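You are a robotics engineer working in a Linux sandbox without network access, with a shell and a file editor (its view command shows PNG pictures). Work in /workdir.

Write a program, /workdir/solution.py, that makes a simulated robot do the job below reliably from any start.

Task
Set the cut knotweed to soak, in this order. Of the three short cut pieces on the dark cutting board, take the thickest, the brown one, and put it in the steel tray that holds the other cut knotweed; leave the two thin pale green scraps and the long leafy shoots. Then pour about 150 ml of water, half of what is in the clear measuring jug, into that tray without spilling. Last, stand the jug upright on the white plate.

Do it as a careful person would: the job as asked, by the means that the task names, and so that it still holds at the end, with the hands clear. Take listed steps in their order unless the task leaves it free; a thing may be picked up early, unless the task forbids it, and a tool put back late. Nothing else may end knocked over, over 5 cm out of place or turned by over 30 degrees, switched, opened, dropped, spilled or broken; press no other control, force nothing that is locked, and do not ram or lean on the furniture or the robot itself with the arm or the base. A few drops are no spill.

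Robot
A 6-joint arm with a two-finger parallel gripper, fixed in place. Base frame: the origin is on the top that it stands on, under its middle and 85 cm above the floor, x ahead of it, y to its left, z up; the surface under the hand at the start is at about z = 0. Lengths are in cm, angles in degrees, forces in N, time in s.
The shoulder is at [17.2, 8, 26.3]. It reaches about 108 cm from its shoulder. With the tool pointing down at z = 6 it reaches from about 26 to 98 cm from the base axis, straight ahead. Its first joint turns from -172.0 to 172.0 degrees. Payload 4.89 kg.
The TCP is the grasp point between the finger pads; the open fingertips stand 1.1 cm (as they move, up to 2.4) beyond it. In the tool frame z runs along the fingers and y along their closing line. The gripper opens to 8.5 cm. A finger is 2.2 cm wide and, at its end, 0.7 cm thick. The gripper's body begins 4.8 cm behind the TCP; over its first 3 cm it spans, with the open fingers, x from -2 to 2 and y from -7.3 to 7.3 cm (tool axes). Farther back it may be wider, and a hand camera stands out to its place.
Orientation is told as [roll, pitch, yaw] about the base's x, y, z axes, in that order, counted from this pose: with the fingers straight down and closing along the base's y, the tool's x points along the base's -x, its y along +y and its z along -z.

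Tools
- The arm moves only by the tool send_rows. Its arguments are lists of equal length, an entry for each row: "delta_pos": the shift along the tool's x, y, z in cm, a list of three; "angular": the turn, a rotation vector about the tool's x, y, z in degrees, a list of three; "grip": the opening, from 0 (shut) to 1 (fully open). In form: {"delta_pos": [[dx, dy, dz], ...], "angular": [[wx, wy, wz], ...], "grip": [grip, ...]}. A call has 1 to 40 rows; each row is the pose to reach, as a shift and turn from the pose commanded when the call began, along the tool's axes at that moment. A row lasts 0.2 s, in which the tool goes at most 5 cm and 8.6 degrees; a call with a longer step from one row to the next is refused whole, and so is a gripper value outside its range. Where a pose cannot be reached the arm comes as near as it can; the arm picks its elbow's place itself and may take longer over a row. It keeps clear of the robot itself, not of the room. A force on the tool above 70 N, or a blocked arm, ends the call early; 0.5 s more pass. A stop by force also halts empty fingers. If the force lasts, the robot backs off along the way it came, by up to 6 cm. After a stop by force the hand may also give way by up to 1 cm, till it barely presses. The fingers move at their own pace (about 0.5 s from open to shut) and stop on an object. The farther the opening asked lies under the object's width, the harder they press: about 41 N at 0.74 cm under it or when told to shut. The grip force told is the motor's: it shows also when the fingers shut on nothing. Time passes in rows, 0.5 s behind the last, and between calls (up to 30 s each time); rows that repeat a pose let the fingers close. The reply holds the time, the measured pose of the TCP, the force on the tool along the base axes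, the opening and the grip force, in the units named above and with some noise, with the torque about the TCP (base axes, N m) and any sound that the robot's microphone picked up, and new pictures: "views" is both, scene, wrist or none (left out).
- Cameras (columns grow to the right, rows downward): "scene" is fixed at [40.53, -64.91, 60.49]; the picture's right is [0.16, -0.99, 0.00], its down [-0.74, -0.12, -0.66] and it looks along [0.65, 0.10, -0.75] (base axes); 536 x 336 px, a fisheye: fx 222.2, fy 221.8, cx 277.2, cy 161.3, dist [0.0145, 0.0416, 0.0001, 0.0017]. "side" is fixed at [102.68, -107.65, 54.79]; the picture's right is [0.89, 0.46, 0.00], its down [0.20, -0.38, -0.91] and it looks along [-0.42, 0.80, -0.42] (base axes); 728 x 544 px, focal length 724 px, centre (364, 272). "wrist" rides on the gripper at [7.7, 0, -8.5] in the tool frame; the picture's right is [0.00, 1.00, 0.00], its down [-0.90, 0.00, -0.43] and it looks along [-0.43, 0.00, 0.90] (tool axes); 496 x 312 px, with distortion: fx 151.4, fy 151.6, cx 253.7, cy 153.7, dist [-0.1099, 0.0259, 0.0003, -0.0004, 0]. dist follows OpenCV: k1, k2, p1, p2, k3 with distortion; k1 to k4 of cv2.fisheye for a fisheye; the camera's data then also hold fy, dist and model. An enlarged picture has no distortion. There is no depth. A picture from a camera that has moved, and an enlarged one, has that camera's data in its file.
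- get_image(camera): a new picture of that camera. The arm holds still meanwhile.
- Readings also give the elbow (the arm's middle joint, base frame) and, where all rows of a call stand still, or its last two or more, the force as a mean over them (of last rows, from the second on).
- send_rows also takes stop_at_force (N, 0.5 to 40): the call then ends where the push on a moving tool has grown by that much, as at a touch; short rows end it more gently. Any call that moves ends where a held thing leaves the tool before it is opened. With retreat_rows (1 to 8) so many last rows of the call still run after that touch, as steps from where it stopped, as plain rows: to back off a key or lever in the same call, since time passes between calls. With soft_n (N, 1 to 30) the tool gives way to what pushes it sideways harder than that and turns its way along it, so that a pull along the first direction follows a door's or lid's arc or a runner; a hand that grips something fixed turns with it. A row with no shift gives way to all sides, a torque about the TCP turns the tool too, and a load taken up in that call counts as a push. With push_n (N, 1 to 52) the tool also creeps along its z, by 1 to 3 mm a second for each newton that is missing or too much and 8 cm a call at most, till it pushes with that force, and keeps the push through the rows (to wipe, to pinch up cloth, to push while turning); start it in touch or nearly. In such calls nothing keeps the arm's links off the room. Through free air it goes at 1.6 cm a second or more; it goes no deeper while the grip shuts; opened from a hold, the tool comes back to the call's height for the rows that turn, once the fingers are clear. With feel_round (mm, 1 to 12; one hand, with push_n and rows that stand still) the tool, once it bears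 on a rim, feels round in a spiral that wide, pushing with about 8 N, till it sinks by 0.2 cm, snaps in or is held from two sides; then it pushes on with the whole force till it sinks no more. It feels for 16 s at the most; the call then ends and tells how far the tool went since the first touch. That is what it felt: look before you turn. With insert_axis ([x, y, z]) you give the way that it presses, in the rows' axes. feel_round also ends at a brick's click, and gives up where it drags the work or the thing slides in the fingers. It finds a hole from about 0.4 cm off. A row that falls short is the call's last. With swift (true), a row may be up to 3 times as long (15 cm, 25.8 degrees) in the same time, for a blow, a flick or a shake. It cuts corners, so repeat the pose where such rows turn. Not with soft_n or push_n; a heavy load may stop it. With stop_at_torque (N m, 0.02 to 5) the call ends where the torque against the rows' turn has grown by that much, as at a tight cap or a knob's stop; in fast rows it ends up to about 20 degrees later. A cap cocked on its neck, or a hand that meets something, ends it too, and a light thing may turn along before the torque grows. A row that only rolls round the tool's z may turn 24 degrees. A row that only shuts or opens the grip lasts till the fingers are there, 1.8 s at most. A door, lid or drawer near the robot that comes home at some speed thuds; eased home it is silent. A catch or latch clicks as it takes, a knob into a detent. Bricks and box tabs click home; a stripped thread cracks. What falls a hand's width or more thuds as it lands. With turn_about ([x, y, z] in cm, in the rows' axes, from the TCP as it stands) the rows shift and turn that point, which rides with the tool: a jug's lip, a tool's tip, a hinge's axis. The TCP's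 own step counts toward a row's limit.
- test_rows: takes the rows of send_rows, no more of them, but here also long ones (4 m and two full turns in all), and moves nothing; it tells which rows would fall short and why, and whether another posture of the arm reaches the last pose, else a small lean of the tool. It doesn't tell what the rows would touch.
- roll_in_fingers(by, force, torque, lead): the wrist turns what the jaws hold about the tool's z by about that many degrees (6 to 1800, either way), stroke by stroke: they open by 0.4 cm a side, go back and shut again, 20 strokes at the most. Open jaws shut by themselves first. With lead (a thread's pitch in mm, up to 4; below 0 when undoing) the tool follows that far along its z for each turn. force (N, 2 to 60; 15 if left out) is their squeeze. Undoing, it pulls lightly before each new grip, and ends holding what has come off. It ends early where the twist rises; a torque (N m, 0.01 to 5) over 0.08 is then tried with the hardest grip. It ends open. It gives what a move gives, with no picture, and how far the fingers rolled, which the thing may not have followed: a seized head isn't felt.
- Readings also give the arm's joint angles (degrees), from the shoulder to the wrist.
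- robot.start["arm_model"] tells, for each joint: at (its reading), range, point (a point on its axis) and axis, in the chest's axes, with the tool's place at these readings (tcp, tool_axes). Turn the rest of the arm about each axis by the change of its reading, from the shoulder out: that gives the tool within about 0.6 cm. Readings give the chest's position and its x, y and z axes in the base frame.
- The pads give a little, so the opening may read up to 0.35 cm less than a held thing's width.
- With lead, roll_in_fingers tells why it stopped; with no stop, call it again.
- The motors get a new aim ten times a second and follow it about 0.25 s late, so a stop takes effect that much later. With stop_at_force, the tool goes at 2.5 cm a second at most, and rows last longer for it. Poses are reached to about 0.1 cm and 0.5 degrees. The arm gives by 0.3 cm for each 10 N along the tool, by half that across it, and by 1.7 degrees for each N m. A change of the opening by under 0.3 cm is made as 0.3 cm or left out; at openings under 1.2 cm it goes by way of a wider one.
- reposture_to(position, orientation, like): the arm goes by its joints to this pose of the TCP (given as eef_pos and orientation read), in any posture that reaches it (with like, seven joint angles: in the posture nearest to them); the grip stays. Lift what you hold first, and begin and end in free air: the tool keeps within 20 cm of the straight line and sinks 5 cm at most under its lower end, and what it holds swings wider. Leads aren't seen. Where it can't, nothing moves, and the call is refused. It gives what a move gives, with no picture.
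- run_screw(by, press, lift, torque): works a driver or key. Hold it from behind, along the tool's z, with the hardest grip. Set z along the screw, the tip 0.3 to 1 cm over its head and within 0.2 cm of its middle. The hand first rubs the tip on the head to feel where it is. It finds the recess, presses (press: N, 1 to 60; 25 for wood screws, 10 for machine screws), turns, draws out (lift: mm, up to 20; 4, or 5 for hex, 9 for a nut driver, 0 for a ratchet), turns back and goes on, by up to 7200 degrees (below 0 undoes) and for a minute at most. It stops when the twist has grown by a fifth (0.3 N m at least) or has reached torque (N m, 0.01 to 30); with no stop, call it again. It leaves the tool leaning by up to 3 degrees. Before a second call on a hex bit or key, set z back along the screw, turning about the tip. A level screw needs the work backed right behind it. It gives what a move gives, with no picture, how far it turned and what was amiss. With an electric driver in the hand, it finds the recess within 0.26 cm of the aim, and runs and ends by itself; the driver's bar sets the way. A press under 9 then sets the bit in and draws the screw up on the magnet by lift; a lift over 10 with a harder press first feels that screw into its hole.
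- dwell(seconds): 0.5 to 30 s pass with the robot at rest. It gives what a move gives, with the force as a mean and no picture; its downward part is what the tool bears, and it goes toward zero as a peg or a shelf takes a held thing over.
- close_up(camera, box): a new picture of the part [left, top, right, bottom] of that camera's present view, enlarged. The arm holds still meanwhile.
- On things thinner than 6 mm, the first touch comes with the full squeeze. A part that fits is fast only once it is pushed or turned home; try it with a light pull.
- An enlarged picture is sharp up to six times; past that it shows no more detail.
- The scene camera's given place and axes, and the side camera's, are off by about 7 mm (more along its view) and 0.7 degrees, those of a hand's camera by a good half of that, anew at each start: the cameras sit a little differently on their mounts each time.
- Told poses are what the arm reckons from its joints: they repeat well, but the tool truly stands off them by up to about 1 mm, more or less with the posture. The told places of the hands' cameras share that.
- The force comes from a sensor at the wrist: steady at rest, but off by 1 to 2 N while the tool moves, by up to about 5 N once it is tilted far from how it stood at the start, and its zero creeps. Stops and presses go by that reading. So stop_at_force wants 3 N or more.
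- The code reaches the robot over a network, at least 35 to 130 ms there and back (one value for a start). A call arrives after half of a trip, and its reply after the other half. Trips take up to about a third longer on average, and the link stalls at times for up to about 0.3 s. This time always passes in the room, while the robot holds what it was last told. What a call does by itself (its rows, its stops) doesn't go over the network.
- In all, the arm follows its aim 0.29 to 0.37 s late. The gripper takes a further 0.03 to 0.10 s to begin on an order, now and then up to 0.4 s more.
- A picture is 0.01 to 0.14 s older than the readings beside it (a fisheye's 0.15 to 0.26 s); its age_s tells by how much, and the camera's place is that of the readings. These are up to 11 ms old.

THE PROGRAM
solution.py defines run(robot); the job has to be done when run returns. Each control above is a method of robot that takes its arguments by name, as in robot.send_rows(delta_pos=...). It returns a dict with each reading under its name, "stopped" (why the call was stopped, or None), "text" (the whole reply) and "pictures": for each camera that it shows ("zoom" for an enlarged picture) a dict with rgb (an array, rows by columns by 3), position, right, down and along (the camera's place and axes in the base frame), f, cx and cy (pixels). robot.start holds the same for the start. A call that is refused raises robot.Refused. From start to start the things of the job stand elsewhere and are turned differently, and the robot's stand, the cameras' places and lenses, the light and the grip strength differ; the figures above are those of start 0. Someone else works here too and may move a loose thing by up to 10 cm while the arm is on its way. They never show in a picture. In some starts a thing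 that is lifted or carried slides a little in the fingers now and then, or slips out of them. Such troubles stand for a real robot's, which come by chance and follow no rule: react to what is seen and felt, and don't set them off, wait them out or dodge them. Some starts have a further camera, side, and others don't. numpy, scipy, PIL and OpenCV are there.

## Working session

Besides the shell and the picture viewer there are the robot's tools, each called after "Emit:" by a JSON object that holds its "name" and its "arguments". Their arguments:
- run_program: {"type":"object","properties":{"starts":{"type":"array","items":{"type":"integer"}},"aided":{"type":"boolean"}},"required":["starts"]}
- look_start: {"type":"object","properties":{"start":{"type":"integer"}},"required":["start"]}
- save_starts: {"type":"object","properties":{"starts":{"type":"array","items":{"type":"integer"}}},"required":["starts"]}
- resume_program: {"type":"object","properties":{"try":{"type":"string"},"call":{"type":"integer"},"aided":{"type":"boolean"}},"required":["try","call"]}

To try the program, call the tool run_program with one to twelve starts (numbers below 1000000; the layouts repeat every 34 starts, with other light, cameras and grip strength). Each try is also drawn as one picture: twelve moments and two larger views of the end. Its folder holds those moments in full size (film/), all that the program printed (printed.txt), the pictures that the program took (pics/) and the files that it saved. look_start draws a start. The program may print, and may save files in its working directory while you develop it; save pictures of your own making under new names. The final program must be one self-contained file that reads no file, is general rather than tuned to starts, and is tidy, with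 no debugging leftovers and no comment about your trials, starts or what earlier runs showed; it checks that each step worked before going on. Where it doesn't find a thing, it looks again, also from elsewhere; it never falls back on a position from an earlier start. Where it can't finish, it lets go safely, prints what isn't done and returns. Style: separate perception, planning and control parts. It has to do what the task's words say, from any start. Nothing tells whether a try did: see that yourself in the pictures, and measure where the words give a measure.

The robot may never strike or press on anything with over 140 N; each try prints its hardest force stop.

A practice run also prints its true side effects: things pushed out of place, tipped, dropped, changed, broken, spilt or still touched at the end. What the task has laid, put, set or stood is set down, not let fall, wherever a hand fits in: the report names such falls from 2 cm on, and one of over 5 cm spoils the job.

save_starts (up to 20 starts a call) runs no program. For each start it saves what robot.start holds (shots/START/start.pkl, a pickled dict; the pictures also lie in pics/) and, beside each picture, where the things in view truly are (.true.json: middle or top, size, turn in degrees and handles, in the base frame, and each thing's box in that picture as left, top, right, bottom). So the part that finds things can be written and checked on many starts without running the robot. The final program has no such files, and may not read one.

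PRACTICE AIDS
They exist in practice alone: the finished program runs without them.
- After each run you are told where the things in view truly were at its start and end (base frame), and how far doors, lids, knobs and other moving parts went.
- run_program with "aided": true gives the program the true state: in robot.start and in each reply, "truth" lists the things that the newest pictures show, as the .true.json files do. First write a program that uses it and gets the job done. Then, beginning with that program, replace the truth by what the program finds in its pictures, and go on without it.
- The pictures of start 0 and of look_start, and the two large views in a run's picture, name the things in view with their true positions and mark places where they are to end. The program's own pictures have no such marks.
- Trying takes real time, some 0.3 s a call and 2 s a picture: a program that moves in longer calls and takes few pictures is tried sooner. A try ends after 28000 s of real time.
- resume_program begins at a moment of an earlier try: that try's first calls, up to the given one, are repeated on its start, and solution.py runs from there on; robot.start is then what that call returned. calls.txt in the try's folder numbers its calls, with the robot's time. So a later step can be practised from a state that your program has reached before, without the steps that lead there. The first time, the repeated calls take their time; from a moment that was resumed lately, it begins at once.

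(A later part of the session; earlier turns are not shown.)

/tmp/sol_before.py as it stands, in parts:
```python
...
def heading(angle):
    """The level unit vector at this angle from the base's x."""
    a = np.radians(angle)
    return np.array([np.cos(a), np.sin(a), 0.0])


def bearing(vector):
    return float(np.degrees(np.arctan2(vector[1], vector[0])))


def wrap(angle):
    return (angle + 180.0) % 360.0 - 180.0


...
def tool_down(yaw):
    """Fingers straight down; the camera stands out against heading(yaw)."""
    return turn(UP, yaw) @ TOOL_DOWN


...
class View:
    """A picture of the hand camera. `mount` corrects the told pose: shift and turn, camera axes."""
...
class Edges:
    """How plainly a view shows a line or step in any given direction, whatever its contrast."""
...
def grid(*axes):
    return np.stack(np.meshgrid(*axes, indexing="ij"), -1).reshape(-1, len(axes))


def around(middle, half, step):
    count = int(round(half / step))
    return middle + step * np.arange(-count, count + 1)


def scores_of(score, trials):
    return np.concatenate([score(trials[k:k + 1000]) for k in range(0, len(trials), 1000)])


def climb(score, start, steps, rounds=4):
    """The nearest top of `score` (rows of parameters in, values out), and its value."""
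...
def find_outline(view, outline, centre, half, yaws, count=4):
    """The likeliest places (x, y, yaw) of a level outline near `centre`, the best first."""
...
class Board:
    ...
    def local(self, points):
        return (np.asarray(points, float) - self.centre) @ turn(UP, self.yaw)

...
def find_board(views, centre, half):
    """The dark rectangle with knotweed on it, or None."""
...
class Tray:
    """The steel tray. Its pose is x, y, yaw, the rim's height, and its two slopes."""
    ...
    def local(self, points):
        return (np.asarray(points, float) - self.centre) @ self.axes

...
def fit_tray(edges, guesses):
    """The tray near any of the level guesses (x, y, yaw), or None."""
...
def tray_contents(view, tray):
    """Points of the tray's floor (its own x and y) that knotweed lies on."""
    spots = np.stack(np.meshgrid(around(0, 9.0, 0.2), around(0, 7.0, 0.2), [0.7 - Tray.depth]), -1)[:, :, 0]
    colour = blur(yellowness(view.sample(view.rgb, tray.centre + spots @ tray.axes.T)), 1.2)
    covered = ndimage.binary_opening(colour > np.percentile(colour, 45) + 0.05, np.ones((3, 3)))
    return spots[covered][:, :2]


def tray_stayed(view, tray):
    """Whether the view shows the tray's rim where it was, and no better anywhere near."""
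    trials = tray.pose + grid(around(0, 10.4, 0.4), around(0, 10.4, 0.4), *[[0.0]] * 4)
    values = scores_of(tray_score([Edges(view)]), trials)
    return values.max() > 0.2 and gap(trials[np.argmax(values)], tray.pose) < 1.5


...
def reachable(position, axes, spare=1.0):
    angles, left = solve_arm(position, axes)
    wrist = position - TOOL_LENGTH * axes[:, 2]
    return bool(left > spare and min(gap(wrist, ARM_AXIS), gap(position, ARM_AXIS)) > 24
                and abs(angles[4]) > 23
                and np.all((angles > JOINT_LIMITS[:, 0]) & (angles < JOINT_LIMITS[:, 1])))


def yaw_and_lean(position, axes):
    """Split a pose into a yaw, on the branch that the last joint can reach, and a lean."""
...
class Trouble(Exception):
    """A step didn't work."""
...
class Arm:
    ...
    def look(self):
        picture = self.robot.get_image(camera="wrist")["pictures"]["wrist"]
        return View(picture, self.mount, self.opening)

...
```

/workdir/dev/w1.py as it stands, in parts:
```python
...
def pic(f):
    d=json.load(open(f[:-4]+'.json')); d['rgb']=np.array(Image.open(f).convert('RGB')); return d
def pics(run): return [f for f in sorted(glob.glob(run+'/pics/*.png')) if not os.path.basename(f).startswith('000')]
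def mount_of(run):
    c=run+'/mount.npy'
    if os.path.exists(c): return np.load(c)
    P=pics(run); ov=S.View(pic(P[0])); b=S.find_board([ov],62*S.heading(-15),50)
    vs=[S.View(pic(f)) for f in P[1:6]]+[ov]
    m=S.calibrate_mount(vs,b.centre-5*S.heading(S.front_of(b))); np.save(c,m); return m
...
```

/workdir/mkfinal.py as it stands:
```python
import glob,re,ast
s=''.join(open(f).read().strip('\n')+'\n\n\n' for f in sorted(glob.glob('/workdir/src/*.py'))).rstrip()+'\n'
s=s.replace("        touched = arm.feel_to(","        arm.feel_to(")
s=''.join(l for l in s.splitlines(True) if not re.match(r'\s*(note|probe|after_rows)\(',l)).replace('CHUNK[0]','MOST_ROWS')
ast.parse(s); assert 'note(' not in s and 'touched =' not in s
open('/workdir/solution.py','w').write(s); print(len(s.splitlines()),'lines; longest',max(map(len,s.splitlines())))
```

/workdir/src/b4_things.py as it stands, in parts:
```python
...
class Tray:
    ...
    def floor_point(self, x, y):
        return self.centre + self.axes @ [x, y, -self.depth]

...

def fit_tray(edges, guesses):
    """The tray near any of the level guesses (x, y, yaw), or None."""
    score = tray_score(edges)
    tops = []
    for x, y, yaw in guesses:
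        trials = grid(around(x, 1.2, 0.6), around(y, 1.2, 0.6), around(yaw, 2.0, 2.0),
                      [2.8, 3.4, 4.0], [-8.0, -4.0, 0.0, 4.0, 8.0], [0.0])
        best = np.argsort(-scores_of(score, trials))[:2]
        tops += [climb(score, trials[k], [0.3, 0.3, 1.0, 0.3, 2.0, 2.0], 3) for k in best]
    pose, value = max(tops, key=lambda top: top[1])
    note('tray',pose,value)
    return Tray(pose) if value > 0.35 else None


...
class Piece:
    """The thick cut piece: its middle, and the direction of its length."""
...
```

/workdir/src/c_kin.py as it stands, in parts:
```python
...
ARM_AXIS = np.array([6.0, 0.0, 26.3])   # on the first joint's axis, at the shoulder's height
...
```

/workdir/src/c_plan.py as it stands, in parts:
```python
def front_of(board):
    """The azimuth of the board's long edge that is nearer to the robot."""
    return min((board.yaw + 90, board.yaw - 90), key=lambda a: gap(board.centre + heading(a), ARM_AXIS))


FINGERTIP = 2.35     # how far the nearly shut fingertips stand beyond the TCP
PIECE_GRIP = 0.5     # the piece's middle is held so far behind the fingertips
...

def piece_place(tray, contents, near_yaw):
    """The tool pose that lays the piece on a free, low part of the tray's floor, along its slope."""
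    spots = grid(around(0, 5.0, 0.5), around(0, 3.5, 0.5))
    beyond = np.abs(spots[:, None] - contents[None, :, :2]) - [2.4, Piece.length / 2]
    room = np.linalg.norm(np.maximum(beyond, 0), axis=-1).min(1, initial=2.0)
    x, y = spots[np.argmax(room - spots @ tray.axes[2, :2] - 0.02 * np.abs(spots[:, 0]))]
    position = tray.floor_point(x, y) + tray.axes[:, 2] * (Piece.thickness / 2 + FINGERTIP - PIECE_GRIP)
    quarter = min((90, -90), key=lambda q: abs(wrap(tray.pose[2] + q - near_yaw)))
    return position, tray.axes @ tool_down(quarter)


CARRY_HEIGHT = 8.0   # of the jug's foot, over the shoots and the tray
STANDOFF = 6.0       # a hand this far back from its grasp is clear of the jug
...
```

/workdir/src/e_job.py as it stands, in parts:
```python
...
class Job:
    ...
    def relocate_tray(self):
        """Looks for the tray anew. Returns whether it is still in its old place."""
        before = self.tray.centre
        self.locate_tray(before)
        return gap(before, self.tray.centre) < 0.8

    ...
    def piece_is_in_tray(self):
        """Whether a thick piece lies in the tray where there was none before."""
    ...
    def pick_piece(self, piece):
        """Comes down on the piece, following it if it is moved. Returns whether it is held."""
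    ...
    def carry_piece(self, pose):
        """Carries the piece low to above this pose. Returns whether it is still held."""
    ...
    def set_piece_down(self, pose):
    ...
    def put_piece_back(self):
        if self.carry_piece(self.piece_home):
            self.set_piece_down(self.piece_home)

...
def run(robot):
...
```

```bash
cd /workdir && grep -n "def fit_tray" -A14 src/b4_things.py && python3 - <<'EOF'
import re
p='src/b4_things.py'; s=open(p).read()
a=s.index('    tops = []\n',s.index('def fit_tray')); b=s.index('    pose, value = max(tops',a); c=s.index('\n',b)+1
s=s[:a]+'''
    def best_of(trials, count):
        starts = trials[np.argsort(-scores_of(score, trials))[:count]]
        return max((climb(score, start, [0.3, 0.3, 1.0, 0.3, 2.0, 2.0]) for start in starts),
                   key=lambda top: top[1])

    tops = [best_of(grid(around(x, 1.2, 0.6), around(y, 1.2, 0.6), around(yaw, 2.0, 2.0),
                         [2.8, 3.4, 4.0], around(0, 8.0, 4.0), [0.0]), 2) for x, y, yaw in guesses]
    # The rim's two edges are easily taken for one another, so search once more close by.
    nearby = grid(around(0, 0.6, 0.3), around(0, 0.6, 0.3), [0.0],
                  around(0, 0.3, 0.3), around(0, 4.0, 1.0), around(0, 2.0, 2.0))
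    pose, value = best_of(max(tops, key=lambda top: top[1])[0] + nearby, 6)
'''+s[c:]
open(p,'w').write(s)

p='src/c_plan.py'; s=open(p).read()
a=s.index('def piece_place'); b=s.index('CARRY_HEIGHT = 8.0')
s=s[:a]+'''def tray_lookout(tray, board):
    """The tool pose from which the hand camera sees the tray past the held piece."""
    away = front_of(board) + 180
    return tray.centre + 3.5 * heading(away), tray.axes @ tool_down(wrap(away - tray.pose[2]))


def piece_place(tray, contents):
    """The tool pose that lays the piece lengthwise on free floor of the tray.

    The spot is aside from where the water will fall, and out of its deep part, where things drift.
    """
    spots = grid(around(0, 5.5, 0.5), around(0, 3.5, 0.5))
    beyond = np.abs(spots[:, None] - contents[None, :, :2]) - [Piece.length / 2, 2.4]
    room = np.linalg.norm(np.maximum(beyond, 0), axis=-1).min(1, initial=2.0)
    x, y = spots[np.argmax(room + np.abs(spots) @ [0.1, -0.1])]
    position = tray.floor_point(x, y) + tray.axes[:, 2] * (Piece.thickness / 2 + FINGERTIP - PIECE_GRIP)
    half_turn = min((0, 180), key=lambda a: abs(wrap(tray.pose[2] + a - bearing(position - ARM_AXIS))))
    return position, tray.axes @ tool_down(half_turn)


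'''+s[b:]
open(p,'w').write(s)
EOF
grep -n "def put_piece_in_tray" -A26 src/e_job.py; grep -n "def rise_to" -A4 src/d_control.py; grep -n "def move" -A3 src/d_control.py;  grep -n "def go" -A7 src/d_control.py; grep -n "def front_of" -A5 src/c_*.py; grep -n "def path_between" -A15 src/c_kin.py
```

```text
99:def fit_tray(edges, guesses):
100-    """The tray near any of the level guesses (x, y, yaw), or None."""
101-    score = tray_score(edges)
102-    tops = []
103-    for x, y, yaw in guesses:
104-        trials = grid(around(x, 1.2, 0.6), around(y, 1.2, 0.6), around(yaw, 2.0, 2.0),
105-                      [2.8, 3.4, 4.0], [-8.0, -4.0, 0.0, 4.0, 8.0], [0.0])
106-        best = np.argsort(-scores_of(score, trials))[:2]
107-        tops += [climb(score, trials[k], [0.3, 0.3, 1.0, 0.3, 2.0, 2.0], 3) for k in best]
108-    pose, value = max(tops, key=lambda top: top[1])
109-    note('tray',pose,value)
110-    return Tray(pose) if value > 0.35 else None
111-
112-
113-def tray_contents(view, tray):
221:    def put_piece_in_tray(self):
222-        """Ends with the piece seen lying in the tray."""
223-        tray_is_sure = False
224-        for _ in range(6):
225-            piece = self.locate_piece()
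226-            if piece is None:
227-                if self.piece_is_in_tray():
228-                    return
229-                raise Trouble("the thick piece was not found")
230-            place = piece_place(self.tray, self.contents, front_of(self.board) + 180)
231-            if not (self.pick_piece(piece) and self.carry_piece(place)):
232-                continue
233-            if tray_is_sure or tray_stayed(self.arm.look(), self.tray):
234-                self.set_piece_down(place)
235-                if self.piece_is_in_tray():
236-                    return
237-            else:
238-                self.put_piece_back()
239-                tray_is_sure = self.relocate_tray()
240-        raise Trouble("the thick piece could not be carried to the tray")
241-
242-    # ---- the jug -----------------------------------------------------------------------
243-
244-    def holds_jug(self):
245-        if self.arm.opening < 0.15:
246-            self.hold = None
247-        return self.hold is not None
77:    def rise_to(self, pose):
78-        if pose[0][2] > self.pose[0][2] + 0.3:
79-            self.move(pose)
80-
81-    def swing_to(self, pose):
74:    def move(self, pose, step=4.0, turn_step=8.0, opening=None, **shape):
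75-        self.go(path_between(self.pose, pose, step, turn_step, **shape) + [pose], opening)
76-
77-    def rise_to(self, pose):
68:    def go(self, path, opening=None):
69-        """Follows a path that has to be free."""
70-        stopped = self.follow(path, None if opening is None else [opening / FULL_OPENING] * len(path))
71-        if stopped:
72-            raise (OutOfReach if stopped == OUT_OF_REACH else Trouble)(f"the arm was stopped: {stopped}")
73-
74-    def move(self, pose, step=4.0, turn_step=8.0, opening=None, **shape):
75-        self.go(path_between(self.pose, pose, step, turn_step, **shape) + [pose], opening)
src/c_plan.py:3:def front_of(board):
src/c_plan.py-4-    """The azimuth of the board's long edge that is nearer to the robot."""
src/c_plan.py-5-    return min((board.yaw + 90, board.yaw - 90), key=lambda a: gap(board.centre + heading(a), ARM_AXIS))
src/c_plan.py-6-
src/c_plan.py-7-
src/c_plan.py-8-FINGERTIP = 2.35     # how far the nearly shut fingertips stand beyond the TCP
72:def path_between(start, end, step, turn_step, ease=False, pivot=np.zeros(3)):
73-    """Poses, one a row; `pivot` (tool axes) goes straight, and the lean rides with the yaw."""
74-    (yaw0, lean0), (yaw1, lean1) = yaw_and_lean(*start), yaw_and_lean(*end)
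75-    first, last = start[0] + start[1] @ pivot, end[0] + end[1] @ pivot
76-    rows = max(np.linalg.norm(last - first) / step,
77-               np.hypot(yaw1 - yaw0, np.linalg.norm(lean1 - lean0)) * 1.15 / turn_step)
78-    count = max(1, int(np.ceil(rows * (np.pi / 2 if ease else 1))))
79-    shares = np.arange(1, count + 1) / count
80-    path = []
81-    for s in (1 - np.cos(np.pi * shares)) / 2 if ease else shares:
82-        lean = from_rotvec(lean0 + s * (lean1 - lean0))
83-        axes = turn(UP, yaw0 + s * (yaw1 - yaw0)) @ lean @ TOOL_DOWN
84-        path.append((first + s * (last - first) - axes @ pivot, axes))
85-    return path
86-
87-
```

```bash
cd /workdir && python3 - <<'EOF'
p='src/e_job.py'; s=open(p).read()
a=s.index('            place = piece_place(self.tray, self.contents, front_of'); b=s.index('        raise Trouble("the thick piece could not be carried')
s=s[:a]+'''            if not (self.pick_piece(piece) and self.carry_piece(tray_lookout(self.tray, self.board))):
                continue
            if not (tray_is_sure or tray_stayed(self.arm.look(), self.tray)):
                self.put_piece_back()
                tray_is_sure = self.relocate_tray()
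                continue
            place = piece_place(self.tray, self.contents)
            if self.carry_piece(place):
                self.set_piece_down(place)
            if self.piece_is_in_tray():
                return
'''+s[b:]
open(p,'w').write(s)
p='src/c_plan.py'; s=open(p).read()
s=s.replace('''lays the piece lengthwise on free floor of the tray.

    The spot is aside from where the water will fall, and out of its deep part, where things drift.''','''lays the piece along the tray, on a free part of its floor.

    The spot is aside from where the water will fall, and halfway up the slope, where it is shallow.''')
open(p,'w').write(s)
EOF
python3 mkfinal.py && cat > dev/w6.py <<'EOF'
import sys,time; sys.path.insert(0,'/workdir/dev')
from w1 import *
def one(run):
    m0=mount_of(run); P=pics(run); rng=np.random.default_rng(1); out=[]
    ov=S.View(pic(P[0]),m0); b=S.find_board([S.View(pic(P[1]),m0),ov],62*S.heading(-15),50); behind=b.centre-18*S.heading(S.front_of(b))
    for k in range(4):
        m=m0+(k>0)*rng.normal(0,0.03,6); v=[S.View(pic(P[i]),m) for i in (5,3)]
        t0=time.process_time(); g=S.find_outline(v[0],S.Tray.rim+4*S.UP,behind,28,np.arange(-90,90,3.0),3)
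        t=S.fit_tray([S.Edges(x) for x in v],g); out.append(t.pose[4]); t0=time.process_time()-t0
    c=S.tray_contents(v[0],t); pl=S.piece_place(t,c); lo=S.tray_lookout(t,b)
    return run[-8:],np.array(out),round(t0,1),t.local(pl[0]),round(S.yaw_and_lean(*pl)[0]),S.reachable(*pl),t.local(lo[0]),round(S.yaw_and_lean(*lo)[0])
if __name__=='__main__':
    with Pool(2) as p:
        for r in p.map(one,sorted(glob.glob('/workdir/runs/02[23]_start*'))): print(*r)
EOF
OMP_NUM_THREADS=1 python3 dev/w6.py
```

```text
1686 lines; longest 108
_start57 [-7.75 -8.   -8.   -7.75] 1.6 [-5.5  -0.   -0.14] -53 True [-0.11  3.47  0.47] 39
_start58 [-7.5  -8.   -7.75 -7.75] 1.5 [-5.5   0.   -0.14] -53 True [-0.11  3.47  0.47] 39
_start59 [-7.75 -8.   -7.75 -7.75] 1.7 [-5.5   0.   -0.14] -52 True [-0.11  3.47  0.47] 39
_start60 [-7.25 -7.5  -7.5  -7.5 ] 1.5 [-5.5   0.   -0.14] -52 True [-0.11  3.47  0.46] 39
_start61 [-8.   -8.25 -8.   -8.  ] 1.5 [-5.5  -0.   -0.14] -52 True [-0.11  3.46  0.49] 40
_start62 [-8. -8. -8. -8.] 1.6 [-5.5   0.   -0.14] -53 True [-0.11  3.46  0.49] 39
_start63 [-7.75 -7.75 -7.75 -7.25] 1.6 [-5.5  -0.   -0.14] -52 True [-0.11  3.47  0.44] 39
_start64 [-8. -8. -8. -8.] 1.6 [-5.5   0.   -0.14] -52 True [-0.11  3.46  0.49] 40
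_start65 [-7.75 -7.75 -7.75 -7.5 ] 1.5 [-5.5   0.   -0.14] -52 True [-0.11  3.47  0.46] 39
_start66 [-8.5  -8.5  -8.25 -8.5 ] 1.8 [-5.5  -0.   -0.14] -53 True [-0.12  3.46  0.52] 39
_start67 [-7.75 -7.75 -7.75 -7.75] 1.6 [-5.5   0.   -0.14] -52 True [-0.12  3.47  0.47] 40
_start68 [-8. -8. -8. -8.] 1.7 [-5.5   0.   -0.14] -52 True [-0.11  3.46  0.49] 40
start105 [-7.75 -8.   -8.   -7.75] 1.6 [-5.5   0.   -0.14] -53 True [-0.11  3.47  0.47] 39
start107 [-8.   -8.25 -8.   -8.  ] 1.6 [-5.5  -0.   -0.14] -53 True [-0.11  3.46  0.49] 39
start108 [-7.75 -8.   -7.75 -7.5 ] 1.5 [-5.5  -0.   -0.14] -52 True [-0.11  3.47  0.46] 39
start110 [-8.   -8.25 -8.   -8.  ] 1.7 [-5.5   0.   -0.14] -52 True [-0.11  3.46  0.49] 39
_start69 [-8. -8. -8. -8.] 1.6 [-5.5   0.   -0.14] -52 True [-0.11  3.46  0.49] 39
_start70 [-7.75 -7.75 -7.5  -7.75] 1.4 [-5.5  -0.   -0.14] -53 True [-0.13  3.47  0.47] 40
_start72 [-8. -8. -8. -8.] 1.6 [-5.5  -0.   -0.14] -52 True [-0.11  3.46  0.49] 39
_start75 [-7.25 -7.75 -7.5  -7.5 ] 1.5 [-5.5  -0.   -0.14] -53 True [-0.11  3.47  0.46] 39
_start77 [-8.   -8.25 -8.   -8.  ] 1.5 [-5.5   0.   -0.14] -52 True [-0.11  3.46  0.49] 39
_start78 [-8.25 -8.25 -8.25 -8.25] 1.6 [-5.5   0.   -0.14] -53 True [-0.12  3.46  0.5 ] 39
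_start79 [-7.75 -8.   -8.   -7.75] 1.7 [-5.5  -0.   -0.14] -53 True [-0.11  3.47  0.47] 39
```

```bash
cd /workdir && grep -hE "\] jug |plate \[" runs/028_start108/notes.txt | cut -c1-100; python3 mkfinal.py; cp solution.py dev/final_v34.py
```

```text
[36 65] plate [ 36.95 -38.39   0.  ] 1.06
[42 74] jug [ 56.1  -60.57  41.12   4.52   0.  ] 0.47 0.33 317.13
[47 85] jug stayed [0. 0. 0.] 0.30
[50 93] jug gripped 0.96 22.70 (0.80 3.50 -3.50) [ 0.01  0.01 -0.06]
[61 143] plate [ 36.55 -38.44   0.  ] 1.04
[64 157] jug down True [-0.04  0.05  0.07] 0.96 (1.20 2.40 -5.50)
[76 183] plate [ 37.   -38.44   0.  ] 0.89
[76 183] jug [ 37.06 -38.5   11.63   2.5    0.65] 0.43 0.32 157.11
1686 lines; longest 108
```

Emit:
{"name": "run_program", "arguments": {"starts": [80,81,82,83,84,85,86,87,88,89,90]}}

```text
start 80: the program ran to its end; ended at 223 s after 96 calls; force stops 0; side effects: none; picture: runs/034_start80/film.png
truly, at the start (base frame, cm): knotweed piece middle [72.5, -31.0, 2.6], turned -177.0 degrees; steel tray middle [79.0, -3.1, 2.6], turned -53.0 degrees; measuring jug middle [70.8, -59.1, 7.3], turned 99.0 degrees; side plate middle [45.3, -43.6, 1.0], turned 146.0 degrees; leafy tip of the split knotweed shoot middle [60.2, 5.1, 2.9], turned 112.0 degrees; dish cloth middle [42.7, 25.0, 1.2], its own corners [[42.2, 34.9, 0.1], [50.4, 26.3, 2.3], [51.9, 20.9, 0.1], [40.4, 23.7, 1.2]], 50% lying open; fifth length of the split knotweed shoot middle [61.6, 0.6, 2.4], turned 113.0 degrees; leafy tip of the stout knotweed shoot middle [55.1, -1.0, 2.8], turned 134.0 degrees; fourth length of the split knotweed shoot middle [63.3, -2.4, 2.5], turned 123.0 degrees; leafy tip of the slender knotweed shoot middle [59.1, -4.7, 3.4], turned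 159.0 degrees; sixth length of the stout knotweed shoot middle [58.5, -5.4, 2.6], turned 136.0 degrees; sixth length of the slender knotweed shoot middle [62.3, -6.5, 2.6], turned 152.0 degrees; fifth length of the slender knotweed shoot middle [63.9, -7.8, 2.5], turned 135.0 degrees; fifth length of the stout knotweed shoot middle [62.1, -8.7, 2.7], turned 140.0 degrees; dial middle [46.7, 50.9, 9.4], turned to 0.0 degrees (shut 0.0, open 355.0); third length of the split knotweed shoot middle [67.0, -7.0, 2.6], turned 131.0 degrees
truly, at the end (base frame, cm): knotweed piece middle [75.7, 0.9, 2.1], turned 127.0 degrees; steel tray middle [79.1, -3.0, 2.6], turned -52.0 degrees; measuring jug middle [46.5, -42.9, 7.9], turned 31.0 degrees; side plate middle [45.3, -43.6, 1.0], turned 146.0 degrees; thin knotweed offcut middle [61.8, -20.4, 2.3], turned 126.0 degrees; knotweed stub middle [65.9, -22.2, 2.3], turned 143.0 degrees; cutting board middle [64.4, -14.2, 1.0], turned -51.0 degrees
truly, parts that move: dial turns from 0 (shut) to 355 (open) degrees: 0 at the start, 0 to 0 on the way, 0 at the end; induction plate heat dial turns from 210 (shut) to 0 (open) degrees: 210 at the start, 210 to 210 on the way, 210 at the end
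Done. About 145 ml are left in the jug.

start 81: the program ran to its end; ended at 234 s after 96 calls; force stops 0; side effects: none; picture: runs/034_start81/film.png
truly, at the start (base frame, cm): knotweed piece middle [70.3, -25.6, 2.6], turned 20.0 degrees; steel tray middle [75.5, 0.5, 2.6], turned -52.0 degrees; measuring jug middle [67.4, -73.2, 7.3], turned -11.0 degrees; side plate middle [51.6, -54.4, 1.0], turned 30.0 degrees; thin knotweed offcut middle [58.2, -16.8, 2.3], turned 126.0 degrees; knotweed stub middle [62.4, -18.6, 2.3], turned 143.0 degrees; sixth length of the stout knotweed shoot middle [55.0, -1.8, 2.6], turned 136.0 degrees; leafy tip of the slender knotweed shoot middle [55.6, -1.1, 3.4], turned 159.0 degrees; fifth length of the stout knotweed shoot middle [58.5, -5.1, 2.7], turned 140.0 degrees; cutting board middle [60.9, -10.6, 1.0], turned -51.0 degrees; fourth length of the stout knotweed shoot middle [61.9, -8.3, 2.8], turned 133.0 degrees; leafy tip of the stout knotweed shoot middle [51.6, 2.6, 2.8], turned 134.0 degrees; sixth length of the slender knotweed shoot middle [58.7, -2.9, 2.6], turned 152.0 degrees; fifth length of the slender knotweed shoot middle [60.4, -4.2, 2.5], turned 135.0 degrees; third length of the stout knotweed shoot middle [65.3, -12.1, 2.8], turned 130.0 degrees; fourth length of the slender knotweed shoot middle [62.5, -6.3, 2.5], turned 135.0 degrees
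truly, at the end (base frame, cm): knotweed piece middle [72.2, 4.8, 2.0], turned -52.0 degrees; steel tray middle [75.5, 0.5, 2.6], turned -52.0 degrees; measuring jug middle [53.0, -53.8, 7.9], turned 29.0 degrees; side plate middle [51.6, -54.4, 1.0], turned 30.0 degrees; thin knotweed offcut middle [58.2, -16.8, 2.3], turned 126.0 degrees; knotweed stub middle [62.4, -18.6, 2.3], turned 143.0 degrees
truly, parts that move: induction plate heat dial turns from 210 (shut) to 0 (open) degrees: 210 at the start, 210 to 210 on the way, 210 at the end
Done. About 149 ml are left in the jug.

start 82: the program ran to its end; ended at 228 s after 96 calls; force stops 0; side effects: none; picture: runs/034_start82/film.png
truly, at the start (base frame, cm): knotweed piece middle [52.3, -11.2, 2.6], turned 17.0 degrees; steel tray middle [82.6, -6.6, 2.6], turned -52.0 degrees; measuring jug middle [75.7, -72.0, 7.3], turned 174.0 degrees; side plate middle [39.3, -39.9, 1.0], turned 33.0 degrees
truly, at the end (base frame, cm): knotweed piece middle [79.1, -2.0, 2.0], turned -52.0 degrees; steel tray middle [82.6, -6.5, 2.6], turned -52.0 degrees; measuring jug middle [41.3, -40.4, 7.9], turned 13.0 degrees; side plate middle [39.3, -39.9, 1.0], turned 33.0 degrees; thin knotweed offcut middle [65.3, -23.9, 2.3], turned 126.0 degrees; knotweed stub middle [69.5, -25.7, 2.3], turned 143.0 degrees; sixth length of the stout knotweed shoot middle [62.0, -8.9, 2.6], turned 136.0 degrees; leafy tip of the slender knotweed shoot middle [62.7, -8.2, 3.4], turned 159.0 degrees; fifth length of the stout knotweed shoot middle [65.6, -12.2, 2.7], turned 140.0 degrees
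truly, parts that move: induction plate heat dial turns from 210 (shut) to 0 (open) degrees: 210 at the start, 210 to 210 on the way, 210 at the end; kitchen scale tare button slides from 0 (shut) to 2 (open) mm: -0 at the start, -0 to -0 on the way, -0 at the end
Done. About 151 ml are left in the jug.

start 83: the program ran to its end; ended at 220 s after 96 calls; force stops 0; side effects: none; picture: runs/034_start83/film.png
truly, at the start (base frame, cm): knotweed piece middle [60.9, -13.8, 2.6], turned 125.0 degrees; steel tray middle [82.6, -6.6, 2.6], turned -52.0 degrees; measuring jug middle [59.3, -55.8, 7.3], turned -10.0 degrees; side plate middle [32.0, -35.4, 1.0], turned 38.0 degrees
truly, at the end (base frame, cm): knotweed piece middle [79.0, -2.2, 2.0], turned -52.0 degrees; steel tray middle [82.6, -6.5, 2.6], turned -52.0 degrees; measuring jug middle [33.6, -35.3, 7.9], turned 9.0 degrees; side plate middle [32.0, -35.4, 1.0], turned 38.0 degrees; thin knotweed offcut middle [65.3, -23.9, 2.3], turned 126.0 degrees; knotweed stub middle [69.5, -25.7, 2.3], turned 143.0 degrees; sixth length of the stout knotweed shoot middle [62.0, -8.9, 2.6], turned 136.0 degrees; leafy tip of the slender knotweed shoot middle [62.7, -8.2, 3.4], turned 159.0 degrees; fifth length of the stout knotweed shoot middle [65.6, -12.2, 2.7], turned 140.0 degrees; leafy tip of the stout knotweed shoot middle [58.7, -4.5, 2.8], turned 134.0 degrees; cutting board middle [68.0, -17.7, 1.0], turned -51.0 degrees; fourth length of the stout knotweed shoot middle [69.0, -15.3, 2.8], turned 133.0 degrees; sixth length of the slender knotweed shoot middle [65.8, -10.0, 2.6], turned 152.0 degrees; fifth length of the slender knotweed shoot middle [67.5, -11.3,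 2.5], turned 135.0 degrees; third length of the stout knotweed shoot middle [72.3, -19.2, 2.8], turned 130.0 degrees; fourth length of the slender knotweed shoot middle [69.6, -13.4, 2.5], turned 135.0 degrees
truly, parts that move: kitchen scale tare button slides from 0 (shut) to 2 (open) mm: -0 at the start, -0 to -0 on the way, -0 at the end
Done. About 148 ml are left in the jug.

start 84: the program ran to its end; ended at 235 s after 98 calls; force stops 0; side effects: none; picture: runs/034_start84/film.png
truly, at the start (base frame, cm): knotweed piece middle [68.4, -33.7, 2.6], turned -132.0 degrees; steel tray middle [79.0, -3.0, 2.6], turned -52.0 degrees; measuring jug middle [75.6, -59.4, 7.3], turned -33.0 degrees; side plate middle [33.4, -27.8, 1.0], turned -23.0 degrees
truly, at the end (base frame, cm): knotweed piece middle [75.7, 1.6, 2.0], turned 131.0 degrees; steel tray middle [79.1, -3.0, 2.6], turned -52.0 degrees; measuring jug middle [34.9, -27.4, 7.9], turned 13.0 degrees; side plate middle [33.4, -27.8, 1.0], turned -23.0 degrees; thin knotweed offcut middle [61.8, -20.4, 2.3], turned 126.0 degrees; leafy tip of the slender knotweed shoot middle [59.1, -4.7, 3.4], turned 159.0 degrees; sixth length of the stout knotweed shoot middle [58.5, -5.4, 2.6], turned 136.0 degrees; fifth length of the stout knotweed shoot middle [62.1, -8.7, 2.7], turned 140.0 degrees; leafy tip of the stout knotweed shoot middle [55.1, -1.0, 2.8], turned 134.0 degrees; knotweed stub middle [65.9, -22.1, 2.3], turned 143.0 degrees; fourth length of the stout knotweed shoot middle [65.5, -11.8, 2.8], turned 133.0 degrees; cutting board middle [64.4, -14.2, 1.0], turned -51.0 degrees; third length of the stout knotweed shoot middle [68.8, -15.7, 2.8], turned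 130.0 degrees; third length of the slender knotweed shoot middle [69.1, -13.3, 2.6], turned 130.0 degrees; fourth length of the split knotweed shoot middle [63.3, -2.4, 2.5], turned 123.0 degrees; third length of the split knotweed shoot middle [67.0, -7.0, 2.6], turned 131.0 degrees
truly, parts that move: induction plate heat dial turns from 210 (shut) to 0 (open) degrees: 210 at the start, 210 to 210 on the way, 210 at the end
Done. About 151 ml are left in the jug.

start 85: the program ran to its end; ended at 233 s after 97 calls; force stops 0; side effects: none; picture: runs/034_start85/film.png
truly, at the start (base frame, cm): knotweed piece middle [55.9, -14.9, 2.6], turned 80.0 degrees; steel tray middle [79.0, -3.0, 2.6], turned -52.0 degrees; measuring jug middle [65.7, -56.6, 7.3], turned -133.0 degrees; side plate middle [32.7, -33.1, 1.0], turned 119.0 degrees
truly, at the end (base frame, cm): knotweed piece middle [75.7, 1.0, 2.0], turned -52.0 degrees; steel tray middle [79.1, -3.0, 2.6], turned -52.0 degrees; measuring jug middle [34.0, -32.9, 7.9], turned 9.0 degrees; side plate middle [32.7, -33.1, 1.0], turned 119.0 degrees; thin knotweed offcut middle [61.8, -20.4, 2.3], turned 126.0 degrees; knotweed stub middle [65.9, -22.1, 2.3], turned 143.0 degrees; sixth length of the stout knotweed shoot middle [58.5, -5.4, 2.6], turned 136.0 degrees; leafy tip of the slender knotweed shoot middle [59.1, -4.7, 3.4], turned 159.0 degrees; leafy tip of the stout knotweed shoot middle [55.1, -1.0, 2.8], turned 134.0 degrees; fifth length of the stout knotweed shoot middle [62.1, -8.7, 2.7], turned 140.0 degrees; cutting board middle [64.4, -14.2, 1.0], turned -51.0 degrees; fourth length of the stout knotweed shoot middle [65.5, -11.8, 2.8], turned 133.0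 degrees; sixth length of the slender knotweed shoot middle [62.3, -6.5, 2.6], turned 152.0 degrees; kitchen scale tare button middle [22.6, 4.2, 1.9], slid to -0.0 (shut 0.0, open 0.2); fifth length of the slender knotweed shoot middle [63.9, -7.7, 2.5], turned 135.0 degrees; third length of the stout knotweed shoot middle [68.8, -15.7, 2.8], turned 130.0 degrees
truly, parts that move: induction plate heat dial turns from 210 (shut) to 0 (open) degrees: 210 at the start, 210 to 210 on the way, 210 at the end; kitchen scale tare button slides from 0 (shut) to 2 (open) mm: -0 at the start, -0 to -0 on the way, -0 at the end
Done. About 153 ml are left in the jug.

start 86: the program ran to its end; ended at 227 s after 96 calls; force stops 0; side effects: none; picture: runs/034_start86/film.png
truly, at the start (base frame, cm): knotweed piece middle [52.7, -15.2, 2.6], turned 41.0 degrees; steel tray middle [75.5, 0.5, 2.6], turned -52.0 degrees; measuring jug middle [73.0, -69.5, 7.3], turned 30.0 degrees; side plate middle [54.7, -55.9, 1.0], turned -129.0 degrees; thin knotweed offcut middle [58.2, -16.8, 2.3], turned 126.0 degrees; knotweed stub middle [62.4, -18.6, 2.3], turned 143.0 degrees; cutting board middle [60.9, -10.6, 1.0], turned -51.0 degrees; fifth length of the stout knotweed shoot middle [58.5, -5.1, 2.7], turned 140.0 degrees; fourth length of the stout knotweed shoot middle [61.9, -8.3, 2.8], turned 133.0 degrees; sixth length of the stout knotweed shoot middle [55.0, -1.8, 2.6], turned 136.0 degrees; third length of the stout knotweed shoot middle [65.3, -12.1, 2.8], turned 130.0 degrees; leafy tip of the slender knotweed shoot middle [55.6, -1.1, 3.4], turned 159.0 degrees; second length of the stout knotweed shoot middle [68.5, -16.3, 2.8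], turned 127.0 degrees; sixth length of the slender knotweed shoot middle [58.7, -2.9, 2.6], turned 152.0 degrees; fourth length of the slender knotweed shoot middle [62.5, -6.3, 2.5], turned 135.0 degrees; third length of the slender knotweed shoot middle [65.6, -9.8, 2.6], turned 130.0 degrees
truly, at the end (base frame, cm): knotweed piece middle [72.0, 4.7, 2.1], turned -52.0 degrees; steel tray middle [75.5, 0.5, 2.6], turned -52.0 degrees; measuring jug middle [55.6, -55.1, 7.9], turned 35.0 degrees; side plate middle [54.7, -55.9, 1.0], turned -129.0 degrees; knotweed stub middle [62.4, -18.6, 2.3], turned 143.0 degrees; thin knotweed offcut middle [58.2, -16.8, 2.3], turned 126.0 degrees
truly, parts that move: induction plate heat dial turns from 210 (shut) to 0 (open) degrees: 210 at the start, 210 to 210 on the way, 210 at the end; top larder cabinet drawer slides from 0 (shut) to 495 (open) mm: 0 at the start, 0 to 0 on the way, 0 at the end
Done. About 138 ml are left in the jug.

start 87: the program ran to its end; ended at 218 s after 97 calls; force stops 0; side effects: none; picture: runs/034_start87/film.png
truly, at the start (base frame, cm): knotweed piece middle [64.1, -25.2, 2.6], turned -143.0 degrees; steel tray middle [75.5, 0.5, 2.6], turned -53.0 degrees; measuring jug middle [62.6, -56.9, 7.3], turned 7.0 degrees; side plate middle [34.3, -27.2, 1.0], turned -52.0 degrees; leafy tip of the split knotweed shoot middle [56.7, 8.6, 2.9], turned 112.0 degrees; dish cloth middle [39.2, 28.6, 1.2], its own corners [[38.7, 38.5, 0.1], [46.8, 29.9, 2.3], [48.3, 24.4, 0.1], [36.8, 27.2, 1.2]], 50% lying open; fifth length of the split knotweed shoot middle [58.0, 4.2, 2.4], turned 113.0 degrees; leafy tip of the stout knotweed shoot middle [51.6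, 2.5, 2.8], turned 134.0 degrees; fourth length of the split knotweed shoot middle [59.8, 1.1, 2.5], turned 123.0 degrees; leafy tip of the slender knotweed shoot middle [55.6, -1.2, 3.4], turned 159.0 degrees; sixth length of the stout knotweed shoot middle [54.9, -1.9, 2.6], turned 136.0 degrees; sixth length of the slender knotweed shoot middle [58.7, -3.0, 2.6], turned 152.0 degrees; dial middle [43.1, 54.4, 9.4], turned to 0.0 degrees (shut 0.0, open 355.0); fifth length of the slender knotweed shoot middle [60.4, -4.2, 2.5], turned 135.0 degrees; fifth length of the stout knotweed shoot middle [58.5, -5.1, 2.7], turned 140.0 degrees
truly, at the end (base frame, cm): knotweed piece middle [72.0, 4.9, 2.0], turned 127.0 degrees; steel tray middle [75.5, 0.5, 2.6], turned -52.0 degrees; measuring jug middle [35.9, -27.0, 7.9], turned 15.0 degrees; side plate middle [34.3, -27.2, 1.0], turned -52.0 degrees; thin knotweed offcut middle [58.2, -16.9, 2.3], turned 126.0 degrees; knotweed stub middle [62.4, -18.6, 2.3], turned 143.0 degrees; fifth length of the stout knotweed shoot middle [58.5, -5.1, 2.7], turned 140.0 degrees; leafy tip of the slender knotweed shoot middle [55.6, -1.2, 3.4], turned 159.0 degrees; sixth length of the stout knotweed shoot middle [55.0, -1.9, 2.6], turned 136.0 degrees; fourth length of the stout knotweed shoot middle [61.9, -8.3, 2.8], turned 133.0 degrees; cutting board middle [60.9, -10.7, 1.0], turned -51.0 degrees; third length of the stout knotweed shoot middle [65.2, -12.1, 2.8], turned 130.0 degrees; sixth length of the slender knotweed shoot middle [58.7, -3.0, 2.6], turned 152.0 degrees; fifth length of the slender knotweed shoot middle [60.4, -4.2, 2.5], turned 135.0 degrees; leafy tip of the stout knotweed shoot middle [51.6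, 2.5, 2.8], turned 134.0 degrees; fourth length of the slender knotweed shoot middle [62.5, -6.4, 2.5], turned 135.0 degrees
truly, parts that move: dial turns from 0 (shut) to 355 (open) degrees: 0 at the start, 0 to 0 on the way, 0 at the end; induction plate heat dial turns from 210 (shut) to 0 (open) degrees: 210 at the start, 210 to 210 on the way, 210 at the end
Done. About 151 ml are left in the jug.

start 88: the program ran to its end; ended at 237 s after 97 calls; force stops 0; side effects: none; picture: runs/034_start88/film.png
truly, at the start (base frame, cm): knotweed piece middle [76.9, -30.7, 2.6], turned 130.0 degrees; steel tray middle [82.6, -6.6, 2.6], turned -52.0 degrees; measuring jug middle [68.3, -77.4, 7.3], turned -45.0 degrees; side plate middle [43.2, -47.6, 1.0], turned 60.0 degrees
truly, at the end (base frame, cm): knotweed piece middle [79.4, -2.4, 2.0], turned 127.0 degrees; steel tray middle [82.6, -6.5, 2.6], turned -52.0 degrees; measuring jug middle [44.5, -47.2, 7.9], turned 27.0 degrees; side plate middle [43.2, -47.6, 1.0], turned 60.0 degrees; thin knotweed offcut middle [65.3, -23.9, 2.3], turned 126.0 degrees; knotweed stub middle [69.5, -25.7, 2.3], turned 143.0 degrees
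truly, parts that move: induction plate heat dial turns from 210 (shut) to 0 (open) degrees: 210 at the start, 210 to 210 on the way, 210 at the end
Done. About 143 ml are left in the jug.

start 89: the program ran to its end; ended at 252 s after 98 calls; force stops 0; side effects: none; picture: runs/034_start89/film.png
truly, at the start (base frame, cm): knotweed piece middle [66.3, -31.2, 2.6], turned 132.0 degrees; steel tray middle [82.6, -6.6, 2.6], turned -52.0 degrees; measuring jug middle [84.0, -51.2, 7.3], turned -144.0 degrees; side plate middle [34.0, -31.7, 1.0], turned 150.0 degrees; leafy tip of the split knotweed shoot middle [63.8, 1.6, 2.9], turned 112.0 degrees; dish cloth middle [46.2, 21.5, 1.2], its own corners [[45.7, 31.4, 0.1], [53.9, 22.8, 2.3], [55.4, 17.3, 0.1], [43.9, 20.2, 1.2]], 50% lying open; fifth length of the split knotweed shoot middle [65.1, -2.9, 2.4], turned 113.0 degrees; leafy tip of the stout knotweed shoot middle [58.7, -4.5, 2.8], turned 134.0 degrees; leafy tip of the slender knotweed shoot middle [62.7, -8.2, 3.4], turned 159.0 degrees; fourth length of the split knotweed shoot middle [66.9, -5.9, 2.5], turned 123.0 degrees; sixth length of the stout knotweed shoot middle [62.0, -8.9, 2.6], turned 136.0 degrees; fifth length of the stout knotweed shoot middle [65.6, -12.2, 2.7], turned 140.0 degrees; fifth length of the slender knotweed shoot middle [67.5, -11.3, 2.5], turned 135.0 degrees; third length of the split knotweed shoot middle [70.5, -10.5, 2.6], turned 131.0 degrees; dial middle [50.2, 47.4, 9.4], turned to 0.0 degrees (shut 0.0, open 355.0); kitchen scale middle [28.3, 10.6, 0.9], turned -45.0 degrees
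truly, at the end (base frame, cm): knotweed piece middle [79.0, -2.1, 2.0], turned 128.0 degrees; steel tray middle [82.6, -6.5, 2.6], turned -52.0 degrees; measuring jug middle [35.5, -31.7, 7.9], turned 10.0 degrees; side plate middle [34.0, -31.7, 1.0], turned 150.0 degrees; kitchen scale tare button middle [26.1, 0.6, 1.9], slid to -0.0 (shut 0.0, open 0.2)
truly, parts that move: dial turns from 0 (shut) to 355 (open) degrees: 0 at the start, 0 to 0 on the way, 0 at the end; induction plate heat dial turns from 210 (shut) to 0 (open) degrees: 210 at the start, 210 to 210 on the way, 210 at the end; kitchen scale tare button slides from 0 (shut) to 2 (open) mm: -0 at the start, -0 to -0 on the way, -0 at the end
Done. About 156 ml are left in the jug.

start 90: the program ran to its end; ended at 240 s after 97 calls; force stops 0; side effects: none; picture: runs/034_start90/film.png
truly, at the start (base frame, cm): knotweed piece middle [45.5, -4.4, 2.6], turned -134.0 degrees; steel tray middle [72.0, 4.0, 2.6], turned -53.0 degrees; measuring jug middle [75.7, -70.1, 7.3], turned -119.0 degrees; side plate middle [35.1, -36.9, 1.0], turned -61.0 degrees
truly, at the end (base frame, cm): knotweed piece middle [68.4, 8.5, 2.0], turned 127.0 degrees; steel tray middle [72.0, 4.0, 2.6], turned -52.0 degrees; measuring jug middle [36.5, -36.7, 7.9], turned 9.0 degrees; side plate middle [35.1, -36.9, 1.0], turned -61.0 degrees; thin knotweed offcut middle [54.7, -13.3, 2.3], turned 126.0 degrees
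truly, parts that move: induction plate heat dial turns from 210 (shut) to 0 (open) degrees: 210 at the start, 210 to 210 on the way, 210 at the end; top larder cabinet drawer slides from 0 (shut) to 495 (open) mm: 0 at the start, 0 to 0 on the way, 0 at the end
Done. About 163 ml are left in the jug.
```

```bash
cd /workdir; OMP_NUM_THREADS=1 python3 dev/w1.py $PWD/runs/034_start* | cut -c1-32; cmp solution.py dev/final_v34.py && echo same
```

```text
/034_start80 [297, 304, 145] [ 4
/034_start81 [303, 307, 149] [ 5
/034_start82 [310, 307, 151] [ 4
/034_start83 [305, 304, 150] [ 3
/034_start84 [302, 299, 149] [ 3
/034_start85 [303, 304, 153] [ 3
/034_start86 [297, 300, 138] [ 5
/034_start87 [304, 304, 151] [ 3
/034_start88 [305, 304, 146] [ 4
/034_start89 [307, 310, 157] [ 3
/034_start90 [311, 306, 163] [ 3
same
```

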